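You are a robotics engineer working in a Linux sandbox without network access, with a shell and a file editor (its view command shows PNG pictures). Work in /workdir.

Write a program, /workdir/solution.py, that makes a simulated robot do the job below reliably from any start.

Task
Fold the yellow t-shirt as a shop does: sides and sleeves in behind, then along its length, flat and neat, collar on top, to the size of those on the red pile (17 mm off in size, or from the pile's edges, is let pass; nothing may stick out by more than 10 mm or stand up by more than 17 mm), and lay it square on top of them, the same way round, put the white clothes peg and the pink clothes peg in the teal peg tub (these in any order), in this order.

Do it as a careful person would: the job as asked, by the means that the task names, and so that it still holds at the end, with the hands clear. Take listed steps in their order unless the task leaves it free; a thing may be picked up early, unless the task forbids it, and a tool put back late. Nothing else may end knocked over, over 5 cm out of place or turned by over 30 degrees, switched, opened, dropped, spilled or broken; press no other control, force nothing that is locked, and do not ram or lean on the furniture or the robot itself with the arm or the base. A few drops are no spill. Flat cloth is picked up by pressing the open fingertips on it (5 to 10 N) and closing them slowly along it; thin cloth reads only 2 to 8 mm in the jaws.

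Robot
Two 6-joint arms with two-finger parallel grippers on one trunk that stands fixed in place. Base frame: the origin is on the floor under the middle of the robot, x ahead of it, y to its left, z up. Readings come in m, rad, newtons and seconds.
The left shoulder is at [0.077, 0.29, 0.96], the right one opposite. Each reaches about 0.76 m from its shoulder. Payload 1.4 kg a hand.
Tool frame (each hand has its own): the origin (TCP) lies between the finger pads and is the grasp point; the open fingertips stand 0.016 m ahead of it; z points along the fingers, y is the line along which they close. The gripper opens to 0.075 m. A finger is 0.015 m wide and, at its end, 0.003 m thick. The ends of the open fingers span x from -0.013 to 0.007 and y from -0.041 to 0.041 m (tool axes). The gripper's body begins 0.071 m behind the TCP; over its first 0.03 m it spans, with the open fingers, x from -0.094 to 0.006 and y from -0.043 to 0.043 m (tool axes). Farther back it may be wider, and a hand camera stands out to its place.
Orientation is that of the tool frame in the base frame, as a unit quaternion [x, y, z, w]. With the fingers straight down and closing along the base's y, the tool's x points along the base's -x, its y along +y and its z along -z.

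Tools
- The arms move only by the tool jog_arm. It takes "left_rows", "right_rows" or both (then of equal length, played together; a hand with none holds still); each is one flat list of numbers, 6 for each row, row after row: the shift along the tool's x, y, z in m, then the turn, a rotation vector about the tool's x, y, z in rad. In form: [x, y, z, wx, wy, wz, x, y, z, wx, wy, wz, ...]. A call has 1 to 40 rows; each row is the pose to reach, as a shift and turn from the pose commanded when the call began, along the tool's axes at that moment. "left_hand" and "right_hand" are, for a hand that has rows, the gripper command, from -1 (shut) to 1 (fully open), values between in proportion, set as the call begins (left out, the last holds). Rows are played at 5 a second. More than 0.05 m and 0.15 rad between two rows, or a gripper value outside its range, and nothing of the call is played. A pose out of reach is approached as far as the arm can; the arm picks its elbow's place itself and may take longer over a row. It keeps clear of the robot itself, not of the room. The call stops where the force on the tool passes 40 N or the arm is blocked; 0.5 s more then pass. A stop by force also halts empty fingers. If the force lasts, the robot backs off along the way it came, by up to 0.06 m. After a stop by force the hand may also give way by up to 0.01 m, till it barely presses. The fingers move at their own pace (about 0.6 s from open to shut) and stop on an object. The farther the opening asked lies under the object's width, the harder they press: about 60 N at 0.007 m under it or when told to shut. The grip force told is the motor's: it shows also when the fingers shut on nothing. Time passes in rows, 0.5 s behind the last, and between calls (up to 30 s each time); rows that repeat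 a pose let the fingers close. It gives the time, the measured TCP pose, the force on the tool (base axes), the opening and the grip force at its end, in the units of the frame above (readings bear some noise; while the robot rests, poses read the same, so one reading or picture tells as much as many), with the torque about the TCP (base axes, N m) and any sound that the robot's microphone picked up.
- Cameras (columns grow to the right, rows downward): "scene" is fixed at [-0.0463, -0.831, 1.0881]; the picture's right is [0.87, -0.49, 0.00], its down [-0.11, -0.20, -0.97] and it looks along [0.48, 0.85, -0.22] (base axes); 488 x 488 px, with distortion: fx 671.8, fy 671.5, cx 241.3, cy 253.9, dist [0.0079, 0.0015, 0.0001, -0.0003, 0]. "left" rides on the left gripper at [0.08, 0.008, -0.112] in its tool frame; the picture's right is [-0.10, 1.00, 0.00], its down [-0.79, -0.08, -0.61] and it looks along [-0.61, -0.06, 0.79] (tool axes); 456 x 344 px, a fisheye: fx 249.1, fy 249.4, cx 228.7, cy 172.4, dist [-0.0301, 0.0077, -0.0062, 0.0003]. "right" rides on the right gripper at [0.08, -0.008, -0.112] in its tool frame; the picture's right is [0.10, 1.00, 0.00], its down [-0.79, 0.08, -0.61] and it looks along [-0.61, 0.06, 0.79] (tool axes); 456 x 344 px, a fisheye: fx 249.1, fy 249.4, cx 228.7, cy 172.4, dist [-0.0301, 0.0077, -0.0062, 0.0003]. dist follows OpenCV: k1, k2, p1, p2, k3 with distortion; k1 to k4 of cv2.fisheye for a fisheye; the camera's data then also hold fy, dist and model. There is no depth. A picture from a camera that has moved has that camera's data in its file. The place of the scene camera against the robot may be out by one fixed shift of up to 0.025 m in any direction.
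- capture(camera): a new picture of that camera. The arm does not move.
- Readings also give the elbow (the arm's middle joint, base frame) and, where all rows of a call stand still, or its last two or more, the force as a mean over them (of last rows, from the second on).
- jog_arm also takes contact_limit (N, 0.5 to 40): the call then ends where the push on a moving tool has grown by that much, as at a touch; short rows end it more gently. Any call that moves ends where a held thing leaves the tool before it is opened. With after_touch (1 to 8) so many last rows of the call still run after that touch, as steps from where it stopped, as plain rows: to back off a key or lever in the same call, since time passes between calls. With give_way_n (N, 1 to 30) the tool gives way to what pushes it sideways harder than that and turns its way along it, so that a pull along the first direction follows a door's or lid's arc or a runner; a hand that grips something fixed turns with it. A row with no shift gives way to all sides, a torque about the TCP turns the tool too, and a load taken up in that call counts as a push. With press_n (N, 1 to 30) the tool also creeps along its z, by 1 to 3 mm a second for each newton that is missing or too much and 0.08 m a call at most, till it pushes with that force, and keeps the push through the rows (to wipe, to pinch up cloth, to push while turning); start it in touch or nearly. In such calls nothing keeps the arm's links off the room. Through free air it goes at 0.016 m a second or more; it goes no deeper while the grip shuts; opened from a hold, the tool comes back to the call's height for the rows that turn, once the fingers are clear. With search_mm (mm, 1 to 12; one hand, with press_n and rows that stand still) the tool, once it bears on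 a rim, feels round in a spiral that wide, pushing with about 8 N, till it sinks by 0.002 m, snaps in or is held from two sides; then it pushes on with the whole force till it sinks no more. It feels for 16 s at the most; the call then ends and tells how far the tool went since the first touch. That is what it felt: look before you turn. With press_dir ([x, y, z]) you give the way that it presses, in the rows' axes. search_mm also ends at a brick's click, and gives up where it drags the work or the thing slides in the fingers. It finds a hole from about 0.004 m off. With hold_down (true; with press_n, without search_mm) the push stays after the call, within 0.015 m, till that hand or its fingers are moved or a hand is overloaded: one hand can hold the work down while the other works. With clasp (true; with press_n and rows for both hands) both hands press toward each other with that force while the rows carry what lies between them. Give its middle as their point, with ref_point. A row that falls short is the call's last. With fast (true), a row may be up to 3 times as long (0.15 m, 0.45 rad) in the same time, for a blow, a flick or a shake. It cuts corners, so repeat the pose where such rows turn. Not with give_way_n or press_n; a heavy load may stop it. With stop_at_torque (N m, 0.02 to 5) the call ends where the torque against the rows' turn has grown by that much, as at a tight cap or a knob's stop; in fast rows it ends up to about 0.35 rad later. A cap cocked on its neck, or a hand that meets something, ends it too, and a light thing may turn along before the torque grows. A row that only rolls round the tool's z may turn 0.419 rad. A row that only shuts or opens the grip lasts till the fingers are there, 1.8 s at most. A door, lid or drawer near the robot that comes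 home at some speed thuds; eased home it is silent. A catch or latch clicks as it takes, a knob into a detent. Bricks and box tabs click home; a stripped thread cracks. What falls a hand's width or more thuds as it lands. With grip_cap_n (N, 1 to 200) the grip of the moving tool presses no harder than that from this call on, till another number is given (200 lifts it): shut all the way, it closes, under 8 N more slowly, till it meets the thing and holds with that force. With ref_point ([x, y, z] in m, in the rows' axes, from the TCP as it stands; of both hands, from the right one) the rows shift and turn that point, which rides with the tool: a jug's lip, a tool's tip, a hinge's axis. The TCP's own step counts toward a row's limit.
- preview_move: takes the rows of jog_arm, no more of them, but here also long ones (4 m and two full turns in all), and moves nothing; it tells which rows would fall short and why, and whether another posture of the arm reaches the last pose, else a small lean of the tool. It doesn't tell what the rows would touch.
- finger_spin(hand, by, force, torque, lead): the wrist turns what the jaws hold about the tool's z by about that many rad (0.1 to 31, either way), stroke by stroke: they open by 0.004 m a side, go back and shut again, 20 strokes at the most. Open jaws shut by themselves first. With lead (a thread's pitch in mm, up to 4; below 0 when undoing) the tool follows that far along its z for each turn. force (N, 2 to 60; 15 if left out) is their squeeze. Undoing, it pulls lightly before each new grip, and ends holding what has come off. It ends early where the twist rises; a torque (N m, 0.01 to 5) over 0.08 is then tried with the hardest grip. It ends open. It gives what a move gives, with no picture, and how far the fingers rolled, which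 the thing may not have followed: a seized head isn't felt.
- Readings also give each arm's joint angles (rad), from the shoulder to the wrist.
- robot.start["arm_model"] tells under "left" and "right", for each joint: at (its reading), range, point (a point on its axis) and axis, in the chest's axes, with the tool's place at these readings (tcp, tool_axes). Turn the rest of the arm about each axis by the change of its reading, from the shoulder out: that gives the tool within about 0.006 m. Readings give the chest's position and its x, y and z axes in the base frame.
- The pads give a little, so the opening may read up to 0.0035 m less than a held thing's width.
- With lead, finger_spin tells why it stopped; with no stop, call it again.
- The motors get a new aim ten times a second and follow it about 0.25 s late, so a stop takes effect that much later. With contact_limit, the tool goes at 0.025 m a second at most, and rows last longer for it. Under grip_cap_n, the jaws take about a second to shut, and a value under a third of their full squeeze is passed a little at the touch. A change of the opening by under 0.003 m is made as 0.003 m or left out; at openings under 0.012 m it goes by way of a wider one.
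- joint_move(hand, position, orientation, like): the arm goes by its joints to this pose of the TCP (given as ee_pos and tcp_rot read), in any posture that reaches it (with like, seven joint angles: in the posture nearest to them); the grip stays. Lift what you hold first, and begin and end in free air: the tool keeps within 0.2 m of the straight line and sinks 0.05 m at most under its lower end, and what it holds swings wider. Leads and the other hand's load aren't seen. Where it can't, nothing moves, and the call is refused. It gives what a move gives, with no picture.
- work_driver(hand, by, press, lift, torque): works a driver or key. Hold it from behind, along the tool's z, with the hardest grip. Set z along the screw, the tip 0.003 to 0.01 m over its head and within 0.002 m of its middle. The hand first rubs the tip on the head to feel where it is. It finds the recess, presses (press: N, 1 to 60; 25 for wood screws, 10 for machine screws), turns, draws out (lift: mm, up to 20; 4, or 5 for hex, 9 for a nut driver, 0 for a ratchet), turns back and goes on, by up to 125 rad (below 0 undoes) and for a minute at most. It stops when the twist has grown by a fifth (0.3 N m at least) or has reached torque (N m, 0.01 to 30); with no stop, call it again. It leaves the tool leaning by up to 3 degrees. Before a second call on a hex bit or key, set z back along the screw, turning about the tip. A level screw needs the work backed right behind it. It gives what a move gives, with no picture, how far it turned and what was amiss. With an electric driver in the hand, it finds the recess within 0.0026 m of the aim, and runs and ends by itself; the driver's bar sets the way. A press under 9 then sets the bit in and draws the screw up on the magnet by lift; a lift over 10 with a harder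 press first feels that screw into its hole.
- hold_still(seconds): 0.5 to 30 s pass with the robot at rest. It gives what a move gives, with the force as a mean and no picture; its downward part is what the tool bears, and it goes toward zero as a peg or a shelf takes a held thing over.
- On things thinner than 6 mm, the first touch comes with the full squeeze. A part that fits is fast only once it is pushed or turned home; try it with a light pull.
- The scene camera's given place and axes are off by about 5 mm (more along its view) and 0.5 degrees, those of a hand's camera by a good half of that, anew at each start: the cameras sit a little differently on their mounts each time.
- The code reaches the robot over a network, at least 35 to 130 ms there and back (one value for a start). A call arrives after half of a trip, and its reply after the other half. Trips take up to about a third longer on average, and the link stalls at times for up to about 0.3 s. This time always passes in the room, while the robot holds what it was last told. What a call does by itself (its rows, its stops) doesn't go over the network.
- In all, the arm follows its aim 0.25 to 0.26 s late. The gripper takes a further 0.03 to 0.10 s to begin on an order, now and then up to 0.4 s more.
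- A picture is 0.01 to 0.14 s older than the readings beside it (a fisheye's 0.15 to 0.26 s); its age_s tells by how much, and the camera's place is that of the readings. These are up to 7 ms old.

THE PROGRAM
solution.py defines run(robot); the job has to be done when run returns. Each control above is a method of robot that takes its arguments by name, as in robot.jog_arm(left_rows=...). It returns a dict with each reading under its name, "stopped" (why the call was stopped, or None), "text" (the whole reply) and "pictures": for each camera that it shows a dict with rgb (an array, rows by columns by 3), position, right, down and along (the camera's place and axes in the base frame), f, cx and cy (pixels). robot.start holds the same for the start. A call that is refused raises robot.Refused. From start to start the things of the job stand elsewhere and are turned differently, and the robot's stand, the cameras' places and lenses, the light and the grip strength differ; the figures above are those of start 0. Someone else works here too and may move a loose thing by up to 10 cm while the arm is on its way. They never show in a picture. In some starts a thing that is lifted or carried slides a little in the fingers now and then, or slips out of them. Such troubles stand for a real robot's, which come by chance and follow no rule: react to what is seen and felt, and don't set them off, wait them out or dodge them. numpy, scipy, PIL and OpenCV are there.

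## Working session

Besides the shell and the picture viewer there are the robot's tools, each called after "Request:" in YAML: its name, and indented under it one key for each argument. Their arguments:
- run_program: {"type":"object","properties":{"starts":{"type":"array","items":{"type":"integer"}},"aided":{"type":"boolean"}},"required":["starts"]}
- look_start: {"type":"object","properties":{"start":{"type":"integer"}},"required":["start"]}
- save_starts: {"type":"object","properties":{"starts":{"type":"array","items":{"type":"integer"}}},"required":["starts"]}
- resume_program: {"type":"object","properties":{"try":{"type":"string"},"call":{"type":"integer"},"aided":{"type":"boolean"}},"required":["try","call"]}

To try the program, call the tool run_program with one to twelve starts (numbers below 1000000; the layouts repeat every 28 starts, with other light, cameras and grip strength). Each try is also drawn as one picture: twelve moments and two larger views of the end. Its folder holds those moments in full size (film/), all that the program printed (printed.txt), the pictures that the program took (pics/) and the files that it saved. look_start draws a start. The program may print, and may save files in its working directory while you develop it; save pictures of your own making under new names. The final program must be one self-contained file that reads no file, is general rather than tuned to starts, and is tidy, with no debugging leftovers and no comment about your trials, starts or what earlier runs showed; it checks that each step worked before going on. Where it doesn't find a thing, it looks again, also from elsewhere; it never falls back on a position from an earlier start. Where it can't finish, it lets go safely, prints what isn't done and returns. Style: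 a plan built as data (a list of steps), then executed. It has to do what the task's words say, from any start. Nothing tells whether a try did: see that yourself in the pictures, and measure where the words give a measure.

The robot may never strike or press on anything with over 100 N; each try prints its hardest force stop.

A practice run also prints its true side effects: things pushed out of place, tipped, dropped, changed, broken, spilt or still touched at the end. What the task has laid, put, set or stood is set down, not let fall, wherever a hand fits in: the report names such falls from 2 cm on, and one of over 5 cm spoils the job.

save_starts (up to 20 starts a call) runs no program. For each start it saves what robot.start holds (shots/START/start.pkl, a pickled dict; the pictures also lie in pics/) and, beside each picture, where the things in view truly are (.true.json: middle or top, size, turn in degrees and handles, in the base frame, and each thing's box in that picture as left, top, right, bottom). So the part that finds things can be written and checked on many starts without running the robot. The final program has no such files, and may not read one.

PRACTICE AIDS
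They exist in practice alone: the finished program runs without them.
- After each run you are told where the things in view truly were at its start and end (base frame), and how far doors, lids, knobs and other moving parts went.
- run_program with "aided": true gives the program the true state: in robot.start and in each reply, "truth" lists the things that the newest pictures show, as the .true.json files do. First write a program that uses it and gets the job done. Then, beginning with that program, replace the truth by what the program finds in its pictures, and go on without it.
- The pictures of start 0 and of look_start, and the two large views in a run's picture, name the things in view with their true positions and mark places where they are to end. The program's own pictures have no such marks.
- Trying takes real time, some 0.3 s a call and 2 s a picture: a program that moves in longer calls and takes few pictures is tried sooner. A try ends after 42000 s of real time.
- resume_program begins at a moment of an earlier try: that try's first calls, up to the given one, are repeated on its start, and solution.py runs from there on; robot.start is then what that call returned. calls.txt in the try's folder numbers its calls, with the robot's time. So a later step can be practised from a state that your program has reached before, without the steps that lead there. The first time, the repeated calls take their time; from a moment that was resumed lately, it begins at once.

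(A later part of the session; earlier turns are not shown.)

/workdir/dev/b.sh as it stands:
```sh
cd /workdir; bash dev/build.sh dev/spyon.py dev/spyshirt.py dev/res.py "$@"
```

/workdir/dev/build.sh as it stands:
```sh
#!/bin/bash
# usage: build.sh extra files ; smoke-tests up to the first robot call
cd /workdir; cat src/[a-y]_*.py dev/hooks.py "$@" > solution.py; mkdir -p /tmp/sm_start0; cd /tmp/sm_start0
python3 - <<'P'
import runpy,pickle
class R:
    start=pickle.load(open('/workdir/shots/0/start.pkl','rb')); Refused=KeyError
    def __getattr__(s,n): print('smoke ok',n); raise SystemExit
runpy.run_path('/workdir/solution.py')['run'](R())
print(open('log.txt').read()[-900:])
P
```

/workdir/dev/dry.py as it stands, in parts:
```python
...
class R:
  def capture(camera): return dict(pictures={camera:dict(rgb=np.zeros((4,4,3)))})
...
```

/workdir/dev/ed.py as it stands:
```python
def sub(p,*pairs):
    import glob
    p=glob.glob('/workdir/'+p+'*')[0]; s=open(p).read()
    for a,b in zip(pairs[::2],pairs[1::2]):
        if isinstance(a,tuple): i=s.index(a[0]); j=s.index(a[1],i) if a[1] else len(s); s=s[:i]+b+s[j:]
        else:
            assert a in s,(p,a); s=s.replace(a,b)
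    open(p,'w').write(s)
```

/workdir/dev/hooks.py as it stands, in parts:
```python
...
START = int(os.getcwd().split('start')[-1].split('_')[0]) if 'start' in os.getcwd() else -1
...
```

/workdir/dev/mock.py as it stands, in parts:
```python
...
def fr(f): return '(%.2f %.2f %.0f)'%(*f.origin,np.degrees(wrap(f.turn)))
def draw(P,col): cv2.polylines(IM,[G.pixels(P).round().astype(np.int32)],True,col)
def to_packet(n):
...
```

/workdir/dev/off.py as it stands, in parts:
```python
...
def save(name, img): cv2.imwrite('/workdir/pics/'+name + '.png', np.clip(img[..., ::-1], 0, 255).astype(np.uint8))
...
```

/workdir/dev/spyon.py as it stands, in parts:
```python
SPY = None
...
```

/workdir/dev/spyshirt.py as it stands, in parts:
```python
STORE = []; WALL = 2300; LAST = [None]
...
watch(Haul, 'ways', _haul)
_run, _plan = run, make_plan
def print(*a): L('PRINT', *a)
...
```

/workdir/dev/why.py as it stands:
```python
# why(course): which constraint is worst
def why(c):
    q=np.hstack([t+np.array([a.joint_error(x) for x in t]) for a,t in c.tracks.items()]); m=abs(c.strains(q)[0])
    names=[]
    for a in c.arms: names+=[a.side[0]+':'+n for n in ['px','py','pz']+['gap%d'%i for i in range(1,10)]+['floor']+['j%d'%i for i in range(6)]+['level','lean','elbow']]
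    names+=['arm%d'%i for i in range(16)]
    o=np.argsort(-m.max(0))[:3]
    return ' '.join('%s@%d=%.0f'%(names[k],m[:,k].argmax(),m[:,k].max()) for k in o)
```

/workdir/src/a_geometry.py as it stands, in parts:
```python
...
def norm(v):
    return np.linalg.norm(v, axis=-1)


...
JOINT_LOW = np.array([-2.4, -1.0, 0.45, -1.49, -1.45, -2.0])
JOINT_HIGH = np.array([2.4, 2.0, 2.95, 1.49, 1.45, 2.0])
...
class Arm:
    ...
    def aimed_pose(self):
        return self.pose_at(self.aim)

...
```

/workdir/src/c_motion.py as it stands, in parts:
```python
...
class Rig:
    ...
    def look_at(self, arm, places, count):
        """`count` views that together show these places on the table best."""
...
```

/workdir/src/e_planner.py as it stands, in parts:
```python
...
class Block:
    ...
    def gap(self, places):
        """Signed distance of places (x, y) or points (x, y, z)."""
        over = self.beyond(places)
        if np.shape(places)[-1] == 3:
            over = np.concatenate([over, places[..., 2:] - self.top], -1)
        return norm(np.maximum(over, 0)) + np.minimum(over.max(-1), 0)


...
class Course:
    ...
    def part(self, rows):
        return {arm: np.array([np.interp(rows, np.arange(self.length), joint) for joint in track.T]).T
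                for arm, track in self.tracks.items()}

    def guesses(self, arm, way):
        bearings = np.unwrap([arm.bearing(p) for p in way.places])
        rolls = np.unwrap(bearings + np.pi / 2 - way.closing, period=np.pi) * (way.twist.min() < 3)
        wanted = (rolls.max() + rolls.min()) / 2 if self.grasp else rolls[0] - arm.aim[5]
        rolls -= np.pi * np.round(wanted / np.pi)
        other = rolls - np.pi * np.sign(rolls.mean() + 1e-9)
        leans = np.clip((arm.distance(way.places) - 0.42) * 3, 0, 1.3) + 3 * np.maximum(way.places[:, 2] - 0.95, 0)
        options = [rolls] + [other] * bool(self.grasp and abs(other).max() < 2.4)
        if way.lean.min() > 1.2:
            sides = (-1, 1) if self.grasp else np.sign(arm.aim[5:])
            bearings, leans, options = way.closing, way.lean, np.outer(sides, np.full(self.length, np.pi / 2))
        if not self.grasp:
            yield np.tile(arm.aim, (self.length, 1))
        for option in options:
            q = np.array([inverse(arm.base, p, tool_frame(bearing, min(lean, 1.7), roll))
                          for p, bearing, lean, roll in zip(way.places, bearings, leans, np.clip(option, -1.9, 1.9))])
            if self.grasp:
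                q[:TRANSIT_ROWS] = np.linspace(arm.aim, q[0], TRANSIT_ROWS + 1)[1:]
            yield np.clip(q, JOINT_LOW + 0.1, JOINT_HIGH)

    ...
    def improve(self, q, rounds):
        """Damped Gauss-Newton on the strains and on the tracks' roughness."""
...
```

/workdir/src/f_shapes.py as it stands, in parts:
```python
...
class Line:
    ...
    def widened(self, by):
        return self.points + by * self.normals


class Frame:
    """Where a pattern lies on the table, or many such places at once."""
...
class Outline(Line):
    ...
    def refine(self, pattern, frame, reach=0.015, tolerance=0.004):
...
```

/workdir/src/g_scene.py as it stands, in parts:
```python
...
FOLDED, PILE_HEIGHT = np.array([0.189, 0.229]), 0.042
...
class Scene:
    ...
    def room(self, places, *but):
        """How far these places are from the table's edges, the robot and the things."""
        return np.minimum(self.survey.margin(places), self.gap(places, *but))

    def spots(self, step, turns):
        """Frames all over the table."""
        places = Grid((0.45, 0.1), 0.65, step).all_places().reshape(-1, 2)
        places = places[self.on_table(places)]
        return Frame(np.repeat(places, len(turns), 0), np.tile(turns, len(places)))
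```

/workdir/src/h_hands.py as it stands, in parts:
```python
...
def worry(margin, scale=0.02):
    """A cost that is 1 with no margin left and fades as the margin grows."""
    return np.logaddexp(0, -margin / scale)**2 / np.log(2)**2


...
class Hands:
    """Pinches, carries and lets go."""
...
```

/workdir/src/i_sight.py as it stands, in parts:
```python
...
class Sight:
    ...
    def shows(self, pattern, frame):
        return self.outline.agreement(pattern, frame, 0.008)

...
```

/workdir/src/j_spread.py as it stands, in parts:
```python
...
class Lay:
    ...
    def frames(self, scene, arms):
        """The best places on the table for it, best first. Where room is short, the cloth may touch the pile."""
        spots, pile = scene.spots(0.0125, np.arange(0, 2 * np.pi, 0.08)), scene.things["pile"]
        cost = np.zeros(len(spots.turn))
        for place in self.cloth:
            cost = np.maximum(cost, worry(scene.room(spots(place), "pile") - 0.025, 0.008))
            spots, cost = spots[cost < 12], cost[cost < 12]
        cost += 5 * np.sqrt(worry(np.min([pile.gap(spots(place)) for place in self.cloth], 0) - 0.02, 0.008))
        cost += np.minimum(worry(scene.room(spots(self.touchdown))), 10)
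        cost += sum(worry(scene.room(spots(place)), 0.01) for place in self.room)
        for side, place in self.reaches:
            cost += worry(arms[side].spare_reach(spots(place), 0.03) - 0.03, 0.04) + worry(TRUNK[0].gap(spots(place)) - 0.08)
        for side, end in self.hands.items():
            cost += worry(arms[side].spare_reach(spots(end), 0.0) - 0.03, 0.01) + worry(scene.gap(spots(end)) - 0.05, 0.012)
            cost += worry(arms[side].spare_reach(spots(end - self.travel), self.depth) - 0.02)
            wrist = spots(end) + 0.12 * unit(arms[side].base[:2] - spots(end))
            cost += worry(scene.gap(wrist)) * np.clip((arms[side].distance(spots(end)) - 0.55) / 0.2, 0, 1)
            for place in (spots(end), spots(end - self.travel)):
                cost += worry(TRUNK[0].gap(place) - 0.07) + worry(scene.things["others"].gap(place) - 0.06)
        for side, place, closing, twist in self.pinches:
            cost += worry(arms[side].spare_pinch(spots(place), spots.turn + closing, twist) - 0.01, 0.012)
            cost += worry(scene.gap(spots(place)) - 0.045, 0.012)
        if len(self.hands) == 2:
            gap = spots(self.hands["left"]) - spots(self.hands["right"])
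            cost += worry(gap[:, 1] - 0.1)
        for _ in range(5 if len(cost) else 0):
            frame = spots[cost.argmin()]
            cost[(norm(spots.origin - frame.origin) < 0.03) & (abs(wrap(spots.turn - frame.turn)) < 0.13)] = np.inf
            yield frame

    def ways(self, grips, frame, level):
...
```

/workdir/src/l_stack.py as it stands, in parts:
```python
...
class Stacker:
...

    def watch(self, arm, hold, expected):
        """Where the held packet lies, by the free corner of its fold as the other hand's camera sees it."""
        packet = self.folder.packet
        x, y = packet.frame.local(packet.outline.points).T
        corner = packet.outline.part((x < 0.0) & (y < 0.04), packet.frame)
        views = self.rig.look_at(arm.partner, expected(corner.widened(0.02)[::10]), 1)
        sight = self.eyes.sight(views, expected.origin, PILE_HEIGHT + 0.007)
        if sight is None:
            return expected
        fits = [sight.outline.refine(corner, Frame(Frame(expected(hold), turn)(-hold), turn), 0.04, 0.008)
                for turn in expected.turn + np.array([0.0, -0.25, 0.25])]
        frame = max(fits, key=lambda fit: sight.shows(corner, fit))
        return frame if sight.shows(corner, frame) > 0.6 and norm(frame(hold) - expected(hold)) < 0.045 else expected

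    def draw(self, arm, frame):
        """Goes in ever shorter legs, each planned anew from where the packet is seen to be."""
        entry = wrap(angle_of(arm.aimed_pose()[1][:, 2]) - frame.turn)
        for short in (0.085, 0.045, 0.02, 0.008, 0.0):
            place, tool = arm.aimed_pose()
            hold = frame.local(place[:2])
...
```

View /workdir/pics/tmp.png

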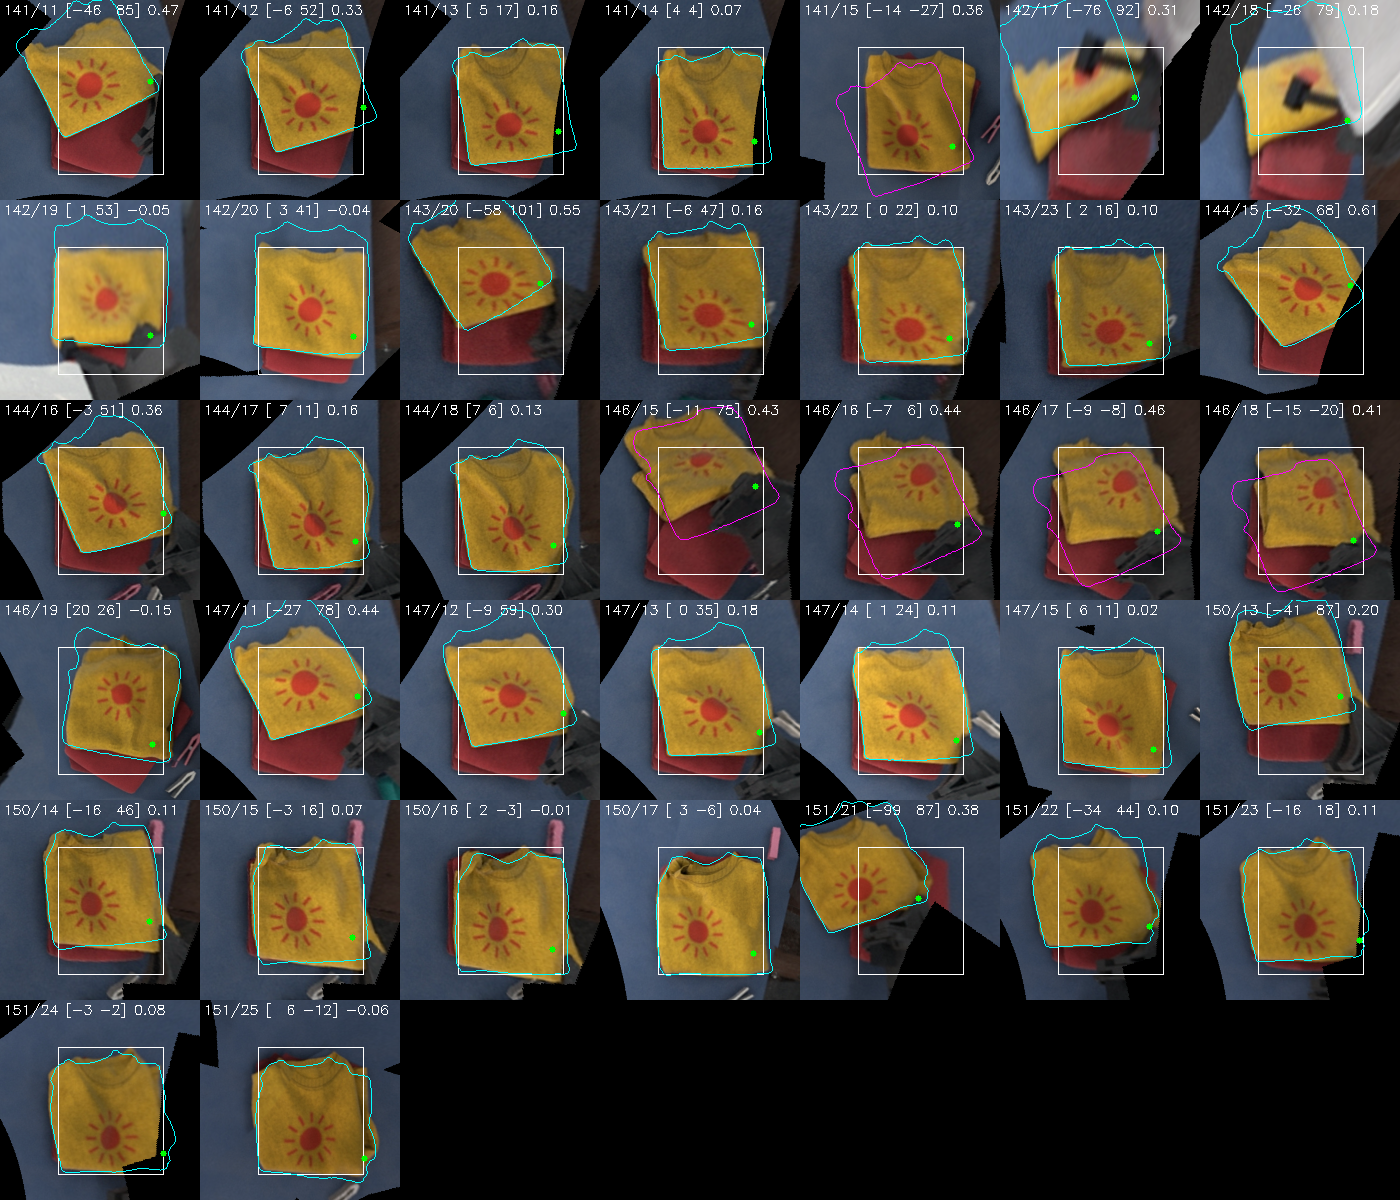

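```bash
cd /workdir && cat > /tmp/e2.py <<'EOF'
exec(open('dev/ed.py').read())
sub('src/l',
('    def watch','    def draw'),
'''    def watch(self, arm, hold, expected):
        """Where the held packet lies: by the free corner of its fold, and by more of its rim once none hangs down."""
        packet = self.folder.packet
        local = packet.frame.local(packet.outline.points)
        corner, rim = (packet.outline.part(chosen, packet.frame)
                       for chosen in ((local < (0.0, 0.04)).all(1), norm(local - hold) > 0.11))
        views = self.rig.look_at(arm.partner, expected(rim.widened(0.02)[::10]), 1)
        sight = self.eyes.sight(views, expected.origin, PILE_HEIGHT + 0.009)
        if sight is None:
            return expected
        fits = [sight.outline.refine(corner, Frame(Frame(expected(hold), turn)(-hold), turn), 0.04, 0.008)
                for turn in expected.turn + np.array([0.0, -0.25, 0.25])]
        frame = max(fits, key=lambda fit: sight.shows(corner, fit))
        if sight.shows(corner, frame) < 0.55 or norm(frame(hold) - expected(hold)) > 0.045:
            return expected
        nearly_home = norm(frame.origin - self.scene.pile.origin) < 0.026
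        return sight.outline.refine(rim, frame, 0.02, 0.018) if nearly_home else frame

''')
EOF
python3 /tmp/e2.py && sed -i 's/t=P.turn+wrap(h\[.point.\]\[-1\]-first\[.haul.\]\[.entry.\])+.1;/t=P.turn+.15;/' dev/held.py && python3 dev/held.py 170 8 '047_start*'; cat dev/mock.py | cut -c1-250
```

```text
# dry run of the planning with ideal cloth: python3 dev/mock.py layouts...
exec(open('/workdir/dev/off.py').read())
import time
exec(open('/workdir/dev/why.py').read())
def play(s,tracks,jaws=None,push=0.,settle=0):
    for a,t in tracks.items(): a.aim=a.read=a.command=np.array(t[-1]); a.in_step=True; a.width=.007
    return True
Rig.grip=lambda s,j,*a: [setattr(x,'width',0) for x in j]
Rig.play=play; Rig.allows=lambda s,t: True
LOG=[]
_c=Course.__init__
def ci(s,*a):
    _c(s,*a)
    if s.grasp: LOG.append(''.join(a.side[0] for a in s.arms)+('%.0f'%s.fault if s.sound else '!(%s)'%why(s))); Course.last=s
Course.__init__=ci
HALF=[(0,0),(.159,0),(.159,.258),*CUFF,(.21,.343),(.173,.373),SHOULDER_END]+HALF_COLLAR
FULL=np.array(HALF+mirrored(HALF)); RECT=np.array([(-.094,-.115),(.094,-.115),(.094,.095),(.05,.115),(-.05,.115),(-.094,.095)])
def sight_of(P,up=None):
    g=Grid(P.mean(0),.4,.0015); m=cv2.fillPoly(np.zeros((g.size,g.size),np.uint8),[g.pixels(P).round().astype(np.int32)],1)
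    s=Sight.__new__(Sight); s.outline=Outline(m,g); s.print=np.zeros((0,2)) if up is None else np.tile(up,(1000,1)); return s
def report(n):
    print(n,' '.join(LOG[:2]+LOG[2:][-1:]),end=' | '); LOG.clear()
def fr(f): return '(%.2f %.2f %.0f)'%(*f.origin,np.degrees(wrap(f.turn)))
def draw(P,col): cv2.polylines(IM,[G.pixels(P).round().astype(np.int32)],True,col)
def to_packet(n):
    global sc,rig,l,r,hands,eyes,sp,fo,IM,G
    sc=scene_of(n); rig=sc.rig; l,r=rig.arms; hands=Hands(rig,sc); eyes=Eyes(rig,sc); sp=Spreader(rig,sc,hands,eyes); fo=Folder(rig,sc,hands,eyes,sp)
    for p in PEGS: sc.things.pop(p,None)
    G=Grid((.45,.2),.62,.0035); IM=draw_scene(sc,G); cv2.putText(IM,str(n),(5,20),0,.7,(255,255,255),2)
    sp.hang({l:Grip(sc.shirt.mean(0),0,1)},one_hand_lay('left')); report('R'+fr(sp.laid)); f=sp.laid
    sp.hang({r:Grip(f(-.02,0),f.turn,.7),l:Grip(f(-.47,0),f.turn,.7)},diagonal_lay(.47)); report('C'+fr(sp.laid)); f=sp.laid
    sp.hang({r:Grip(f(-.28,.09),f.turn+.8,.8),l:Grip(f(-.28,.38),f.turn-.8,.8)},hem_lay(.29)); report('M'+fr(sp.laid)); m=sp.laid
    sp.hang({r:Grip(m(-.37,.12),m.turn-.3,.4),l:Grip(m(-.02,.14),m.turn-2.3,.8)},side_lay((.125,.388),(.149,.01),.15,BEFORE_FOLDING)); report('N')
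    sp.hang({r:Grip(f(-.28,.23),f.turn+.5,.4),l:Grip(f(0,.47),f.turn,.8)},side_lay((.125,.388),(.149,.01),.15,BEFORE_FOLDING)); report('D'+fr(sp.laid)); f=sp.laid
    f0=f; draw(f0(FULL),(0,255,255))
    shapes=iter([lambda:f0(FULL)]+[lambda:sp.laid(FULL.clip(-1,[.093,1]))]*4+[lambda:sp.laid(FULL.clip([-.09,-1],[.093,1]))]*2)
    eyes.look=lambda *a: sight_of(next(shapes)())
    def measure(e,h): fo.sight=sight_of(e(RECT)); fo.packet=Packet(fo.sight.outline,e.turn); draw(e(RECT),(255,255,255))
    fo.measure=measure
    fo.fold_first_side(); draw(sp.laid(FULL.clip(-1,[.093,1])),(255,255,0)); report('F'+fr(sp.laid)); fo.fold_second_side(); fo.fold_second_sleeve(); report('G'); fo.fold_length(); report('H'+fr(fo.packet.frame))
    pickle.dump((fo.packet.frame.origin,fo.packet.frame.turn),open('/workdir/dev/scene/p%d.pk'%n,'wb'))
if __name__=='__main__':
  IMS=[]
  for n in map(int,sys.argv[1:]):
    t=time.time(); print('\n',n,end=': ')
    try: to_packet(n)
    except Trouble as e: report('TROUBLE '+str(e))
    print('%.0fs'%(time.time()-t),end=''); IMS.append(IM)
  save('tmp',tile(IMS,4))
```

View /workdir/pics/tmp.png

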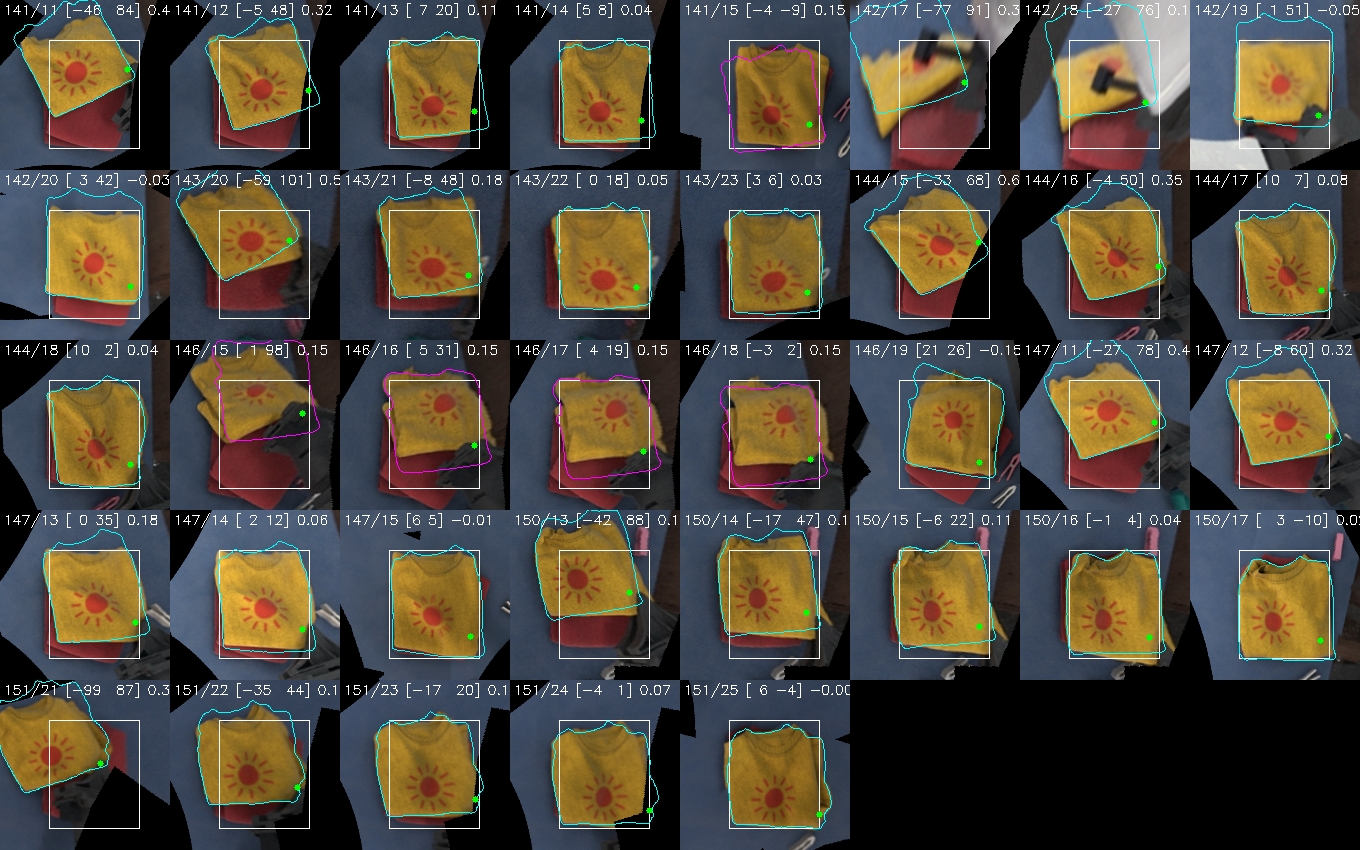

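```bash
cd /workdir && cat > /tmp/e3.py <<'EOF'
exec(open('dev/ed.py').read())
sub('src/l','sight.shows(corner, frame) < 0.55','sight.shows(corner, frame) < 0.45')
sub('src/j',
'''        cost += np.minimum(worry(scene.room(spots(self.touchdown))), 10)
''','''        cost += np.minimum(worry(scene.room(spots(self.touchdown))), 10)
        cost += worry(np.min([scene.things["tub"].gap(spots(place)) for place in (*self.cloth, self.touchdown)], 0) - 0.06)
''')
sub('dev/spyshirt','_run, _plan = run','''if START % 2: BOARDING_LIFT = 2.0
_follow = Hands.follow
def follow(s, c, row=-1):
    if c.grasp is None and c.length > 16:
        for k in (13, 10, 7, 4):
            if not _follow(s, c, c.length - k): return False
            save('board%02d_%02d' % (len(STORE), 20 - k), np.array(SPY.capture(camera='scene')['pictures']['scene']['rgb']))
    return _follow(s, c, row)
Hands.follow = follow
_run, _plan = run''')
EOF
python3 /tmp/e3.py && (python3 dev/mock.py 141 142 146 128 & python3 dev/mock.py 143 150 151 147 > /tmp/m2.txt; wait; cat /tmp/m2.txt) | cut -c1-420; echo; python3 dev/mock2.py 141 128 142 146 | cut -c1-300
```

```text
 141: R(0.34 -0.01 -112) l1 | C(0.69 0.08 9) rl1 | M(0.44 0.46 115) rl2 | N rl2 | D(0.54 0.50 165) rl1 | F(0.44 0.51 174) lr1 | G l1 l1 | H(0.40 0.35 -6) lr2 | 18s
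 142: R(0.38 0.16 -85) l1 | C(0.56 0.12 9) rl1 | M(0.26 0.49 147) rl!(r:gap5@54=11 r:px@54=4 r:py@54=3) rl!(r:gap3@54=9 r:py@54=6 r:gap1@54=6) rl5 | N rl!(r:gap5@51=9 r:gap2@51=5 r:pz@51=4) rl!(r:gap5@51=17 r:py@51=9 r:gap2@51=7) rl3 | D(0.59 0.56 128) rl1 | F(0.36 0.64 174) lr1 | G l1 l1 | H(0.32 0.35 -6) lr!(r:gap5@50=8 r:py@50=6 arm5@11=3) lr5 | 18s
 146: R(0.44 -0.16 -108) l1 | C(0.76 -0.10 9) rl1 | M(0.51 0.40 101) rl2 | N rl2 | D(0.53 0.31 179) rl2 | F(0.48 0.43 179) lr1 | G l2 l2 | H(0.45 0.32 -1) lr3 | 14s
 128: R(0.41 0.04 -90) l1 | C(0.61 0.14 14) rl1 | M(0.33 0.50 133) rl2 | N rl2 | D(0.45 0.54 165) rl1 | F(0.36 0.50 179) lr1 | G l1 l1 | H(0.34 0.36 -1) lr!(r:gap5@44=7 r:py@44=5 r:pz@44=3) lr4 | 15s
 143: R(0.34 -0.15 -122) l1 | C(0.73 -0.08 9) rl1 | M(0.44 0.41 105) rl2 | N rl2 | D(0.49 0.31 174) rl2 | F(0.41 0.39 179) lr2 | G l2 l1 | H(0.39 0.30 -1) lr2 | 17s
 150: R(0.31 -0.08 -122) l1 | C(0.69 -0.01 5) rl1 | M(0.39 0.45 115) rl2 | N rl2 | D(0.48 0.40 170) rl1 | F(0.39 0.40 179) lr1 | G l1 l1 | H(0.36 0.32 -1) lr3 | 14s
 151: R(0.36 0.00 -99) l1 | C(0.59 0.18 18) rl1 | M(0.59 0.18 18) rl!(l:level@11=9 l:gap5@11=5 l:gap1@11=5) rl!(l:level@11=9 l:gap5@11=5 l:gap1@11=5) rl!(l:level@11=9 l:gap5@11=5 l:gap1@11=5) | N rl!(r:level@11=17 r:gap1@11=14 r:px@11=12) rl!(r:level@11=17 r:gap1@11=14 r:px@11=12) rl!(r:level@11=17 r:gap1@11=14 r:px@11=12) | D(0.61 0.47 119) rl1 | F(0.33 0.51 -177) lr2 | G l1 l1 | H(0.32 0.35 3) lr!(r:gap5@44=9 r:py@
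 147: R(0.33 -0.12 -108) l1 | C(0.69 0.02 5) rl1 | M(0.44 0.44 110) rl2 | N rl2 | D(0.50 0.46 170) rl1 | F(0.40 0.47 179) lr2 | G l2 l1 | H(0.38 0.35 -1) lr5 | 16s

141 (0.40 0.35 -6) -0.35/13 l2 0.9s | fault 18.1 step 2.17 yaw off 0.29 dip 0.44 twist -0.60 len 0.87 end [ 0. -1.] 0.00
128 (0.34 0.36 -1) 0.15/23 r1 0.7s | fault 1.1 step 0.14 yaw off 0.11 dip 0.42 twist -0.60 len 0.54 end [-1. -6.] 0.03
142 (0.32 0.35 -6) -0.10/11 l1 1.3s | fault 21.1 step 2.54 yaw off 0.37 dip 0.43 twist -0.47 len 0.84 end [-0. -1.] 0.00
146 (0.45 0.32 -1) -0.10/16 r1 1.1s | fault 0.8 step 0.08 yaw off 0.11 dip 0.42 twist -0.60 len 0.79 end [ 0. -0.] -0.00
```

```bash
cd /workdir && cat dev/mock2.py | cut -c1-330
```

```text
# plans of the climb: python3 dev/mock2.py scenes...
exec(open('/workdir/dev/mock.py').read().split("if __name__")[0])
IMS=[]
for n in map(int,sys.argv[1:]):
    sc=scene_of(n); rig=sc.rig; hands=Hands(rig,sc); f=Frame(*pickle.load(open('/workdir/dev/scene/p%d.pk'%n,'rb')))
    for p in PEGS: sc.things.pop(p,None)
    G=Grid((.5,.1),.5,.0032); IM=draw_scene(sc,G); cv2.putText(IM,str(n),(5,20),0,.7,(255,255,255),2); IMS.append(IM)
    H=[]; t=time.time()
    def opts():
        hs=sorted([Haul(sc,a,f,FOLDED*SQUARE[1]+WEDGE_INSET,ALONG+k) for k in (.15,-.1,-.35) for a in rig.arms],key=lambda h:h.cost-4*h.entry+3*h.arm.sign)
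        for h in hs: H.append(h); LOG.append('%.2f/%.0f'%(h.entry-ALONG,h.cost)); yield h.ways()
    c=hands.plan(opts(),WEDGE); h=H[-1]; print(n,fr(f),' '.join(LOG),'%.1fs'%(time.time()-t),end=' '); LOG.clear()
    if c:
        hands.take(c); a=c.arms[0]; hold=np.array([.08,-.058]); p=a.aimed_pose()[0][:2]; f2=Frame(Frame(p,f.turn+.15)(-hold),f.turn+.15)
        h=Haul(sc,a,f2,hold,wrap(angle_of(a.aimed_pose()[1][:,2])-f2.turn)); t=time.time(); c=Course(h.ways(),sc.blocks())
        z=np.array([forward(a.base,q+a.joint_error(q))[1][:,2] for q in c.tracks[a]])
        print('| fault %.1f step %.2f'%(c.fault,abs(np.diff(c.tracks[a],axis=0,prepend=a.aim[None])).max()),'yaw off %.2f'%abs(wrap(angle_of(z.T)-c.ways[0].closing)).max(),'dip %.2f'%-z[:,2].min(),'twist %.2f'%(h.pointings-h.turns-h.entry)[8],'len %.2f'%h.length,'end',(sc.pile.local(h.expected.origin)*1000).round(),'%.2f'%wrap(h
    print()
    for i in (0,6,12,17,24): draw(Frame(h.places[i],h.turns[i])(RECT-h.hold),(255,255,0))
    cv2.polylines(IM,[G.pixels(h.places).round().astype(np.int32)],False,(0,255,255))
save('tmp',tile(IMS,5))
```

```bash
cd /workdir && cat > /tmp/d.py <<'EOF'
import sys; sys.argv=['x','142']
exec(open('/workdir/dev/mock2.py').read())
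np.set_printoptions(precision=2,suppress=True,linewidth=150)
print(a.aim); print(c.tracks[a][::6]); print(c.ways[0].closing[::6]); print(c.cost)
for g in c.guesses(a,c.ways[0]): print(g[::12]); print(c.improve(g,7)[0], c.improve(g,30)[0])
print(JOINT_LOW,JOINT_HIGH)
EOF
python3 /tmp/d.py; grep -n "def tool_frame" -A6 src/a_*.py;  grep -n "def inverse" -A22 src/a_*.py
```

```text
142 (0.32 0.35 -6) -0.10/11 l1 1.4s | fault 21.1 step 2.54 yaw off 0.37 dip 0.43 twist -0.47 len 0.84 end [-0. -1.] 0.00
[-0.52  1.08  1.56  1.2  -1.07 -0.92]
[[-0.58  1.07  1.69  1.29 -0.79  1.61]
 [-0.32  1.17  1.42  1.45 -0.92  2.  ]
 [-0.1   0.98  1.71  0.13 -1.19  0.14]
 [ 0.12  0.94  2.06 -0.79 -1.14 -2.  ]
 [ 0.17  1.1   1.62 -0.53 -1.09 -2.  ]
 [ 0.16  1.15  1.47 -0.55 -0.79 -2.  ]
 [ 0.04  1.21  1.35 -0.66 -0.87 -1.92]
 [-0.01  1.08  1.52 -0.75 -0.6  -1.8 ]
 [-0.11  0.97  1.6  -0.58 -0.47 -1.75]
 [-0.27  0.98  1.54 -0.45 -0.56 -1.8 ]]
[7.65 7.74 7.74 7.89 7.83 7.54 7.26 6.93 6.68 6.62]
1043.1661100152587
[[-0.52  1.08  1.56  1.2  -1.07 -0.92]
 [-0.52  1.08  1.56  1.2  -1.07 -0.92]
 [-0.52  1.08  1.56  1.2  -1.07 -0.92]
 [-0.52  1.08  1.56  1.2  -1.07 -0.92]
 [-0.52  1.08  1.56  1.2  -1.07 -0.92]]
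3187.93779313227 748.1576927327601
[[-0.65  1.1   1.84  1.29 -1.08  2.  ]
 [-0.11  0.95  1.94  0.26 -1.35  2.  ]
 [ 0.13  1.23  1.33 -0.01 -1.3  -1.9 ]
 [ 0.03  1.22  1.34 -0.62 -0.91 -1.86]
 [-0.12  1.09  1.66 -0.92 -0.5  -1.69]]
1282.1991483405563 1043.1652103460574
[-2.4  -1.    0.45 -1.49 -1.45 -2.  ] [2.4  2.   2.95 1.49 1.45 2.  ]
151:def tool_frame(facing, lean=0.0, roll=0.0):
152-    """Fingers down, leaning by `lean` toward the direction `facing`; unrolled, they close across it."""
153-    return rot_z(facing) @ rot_y(np.pi - lean) @ rot_z(roll)
154-
155-
156-class Arm:
157-    """One arm: its calibration, and where it has been told to go."""
126:def inverse(base, p, tool):
127-    """Joint angles for a pose; the elbow is straight where it is out of reach."""
128-    wrist = p - tool @ TIP - base
129-    swing = np.arctan2(wrist[1], wrist[0])
130-    m = rot_z(-swing) @ tool
131-    pitch = np.arctan2(m[0, 2], m[2, 2]) % (2 * np.pi)
132-    x = np.hypot(wrist[0], wrist[1]) - SHOULDER - WRIST * np.sin(pitch)
133-    z = wrist[2] - WRIST * np.cos(pitch)
134-    elbow = np.arccos(np.clip((x * x + z * z - UPPER_ARM**2 - FOREARM**2) / (2 * UPPER_ARM * FOREARM), -1, 1))
135-    lift = np.arctan2(x, z) - np.arctan2(FOREARM * np.sin(elbow), UPPER_ARM + FOREARM * np.cos(elbow))
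136-    elbow -= FOREARM_BEND
137-    return np.array([swing, lift, elbow, pitch - lift - elbow,
138-                     np.arcsin(np.clip(-m[1, 2], -1, 1)), np.arctan2(m[1, 0], m[1, 1])])
139-
140-
141-def gravity_load(points, axes, tool):
142-    centres = np.array([(points[1] + points[2]) / 2, (points[2] + points[3]) / 2, points[4] + 0.03 * axes[4],
143-                        points[4], points[4] + 0.08 * tool[:, 2]])
144-    load = np.zeros(6)
145-    for j in range(1, 5):
146-        lever = LINK_MASSES[j - 1:] @ (centres[j - 1:] - points[j])
147-        load[j] = 9.81 * (lever[0] * axes[j][1] - lever[1] * axes[j][0])
148-    return load
```

```bash
cd /workdir && python3 - <<'EOF'
exec(open('dev/ed.py').read())
sub('src/e','np.sign(arm.aim[5:])','np.sign(arm.aimed_pose()[1][2:, 1])')
EOF
python3 dev/mock2.py 141 128 142 146 143 147 150 151 123 112| cut -c1-300
```

```text
141 (0.40 0.35 -6) -0.35/13 l2 1.1s | fault 1.2 step 0.14 yaw off 0.10 dip 0.42 twist -0.60 len 0.87 end [ 0. -1.] 0.00
128 (0.34 0.36 -1) 0.15/23 r1 0.9s | fault 1.1 step 0.14 yaw off 0.11 dip 0.42 twist -0.60 len 0.54 end [-1. -6.] 0.03
142 (0.32 0.35 -6) -0.10/11 l1 1.4s | fault 1.2 step 0.14 yaw off 0.33 dip 0.42 twist -0.47 len 0.84 end [-0. -1.] 0.00
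146 (0.45 0.32 -1) -0.10/16 r1 1.2s | fault 0.8 step 0.08 yaw off 0.11 dip 0.42 twist -0.60 len 0.79 end [ 0. -0.] -0.00
143 (0.39 0.30 -1) 0.15/6 r1 1.0s | fault 0.9 step 0.11 yaw off 0.07 dip 0.42 twist -0.41 len 0.78 end [-0. -0.] 0.00
147 (0.38 0.35 -1) 0.15/19 r1 1.3s | fault 1.2 step 0.14 yaw off 0.08 dip 0.42 twist -0.60 len 0.78 end [ 1. -1.] -0.01
150 (0.36 0.32 -1) 0.15/5 r1 1.0s | fault 1.0 step 0.12 yaw off 0.06 dip 0.42 twist -0.27 len 0.71 end [-0. -0.] 0.00
151 (0.32 0.35 3) -0.10/6 r1 0.8s | fault 0.9 step 0.11 yaw off 0.08 dip 0.42 twist -0.42 len 0.50 end [-0. -0.] 0.00
123 (0.33 0.34 3) -0.10/6 r1 0.8s | fault 0.9 step 0.11 yaw off 0.08 dip 0.42 twist -0.44 len 0.48 end [-0. -0.] 0.00
112 (0.43 0.28 2) -0.10/8 r1 0.9s | fault 0.9 step 0.09 yaw off 0.09 dip 0.42 twist -0.60 len 0.62 end [ 0. -0.] 0.00
```

View /workdir/pics/tmp.png

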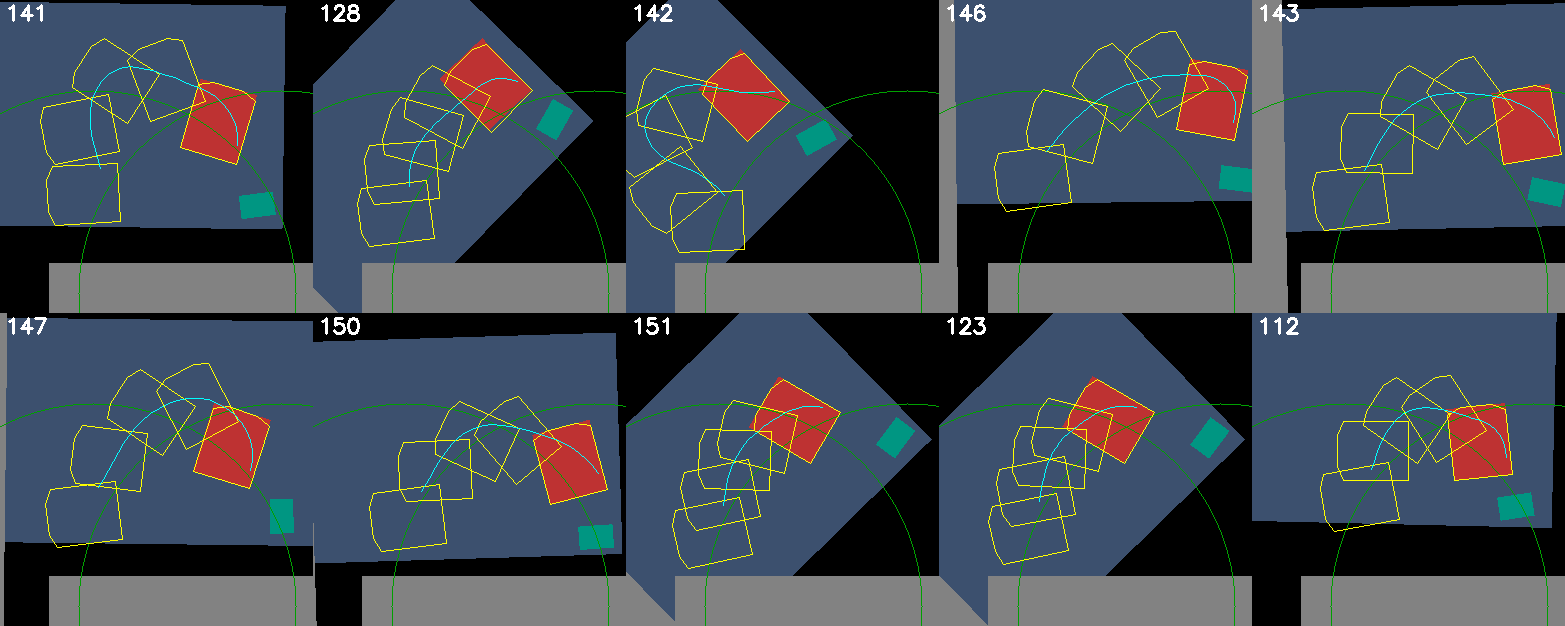

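```bash
cd /workdir && bash dev/build.sh dev/spyon.py dev/spyshirt.py && timeout 500 python3 dev/dry.py 3 8 2>&1 | tail -3 | cut -c1-200; rm -rf old/src048; cp -r src old/src048
```

```text
smoke ok joint_move
KeyError: 'corners'
```

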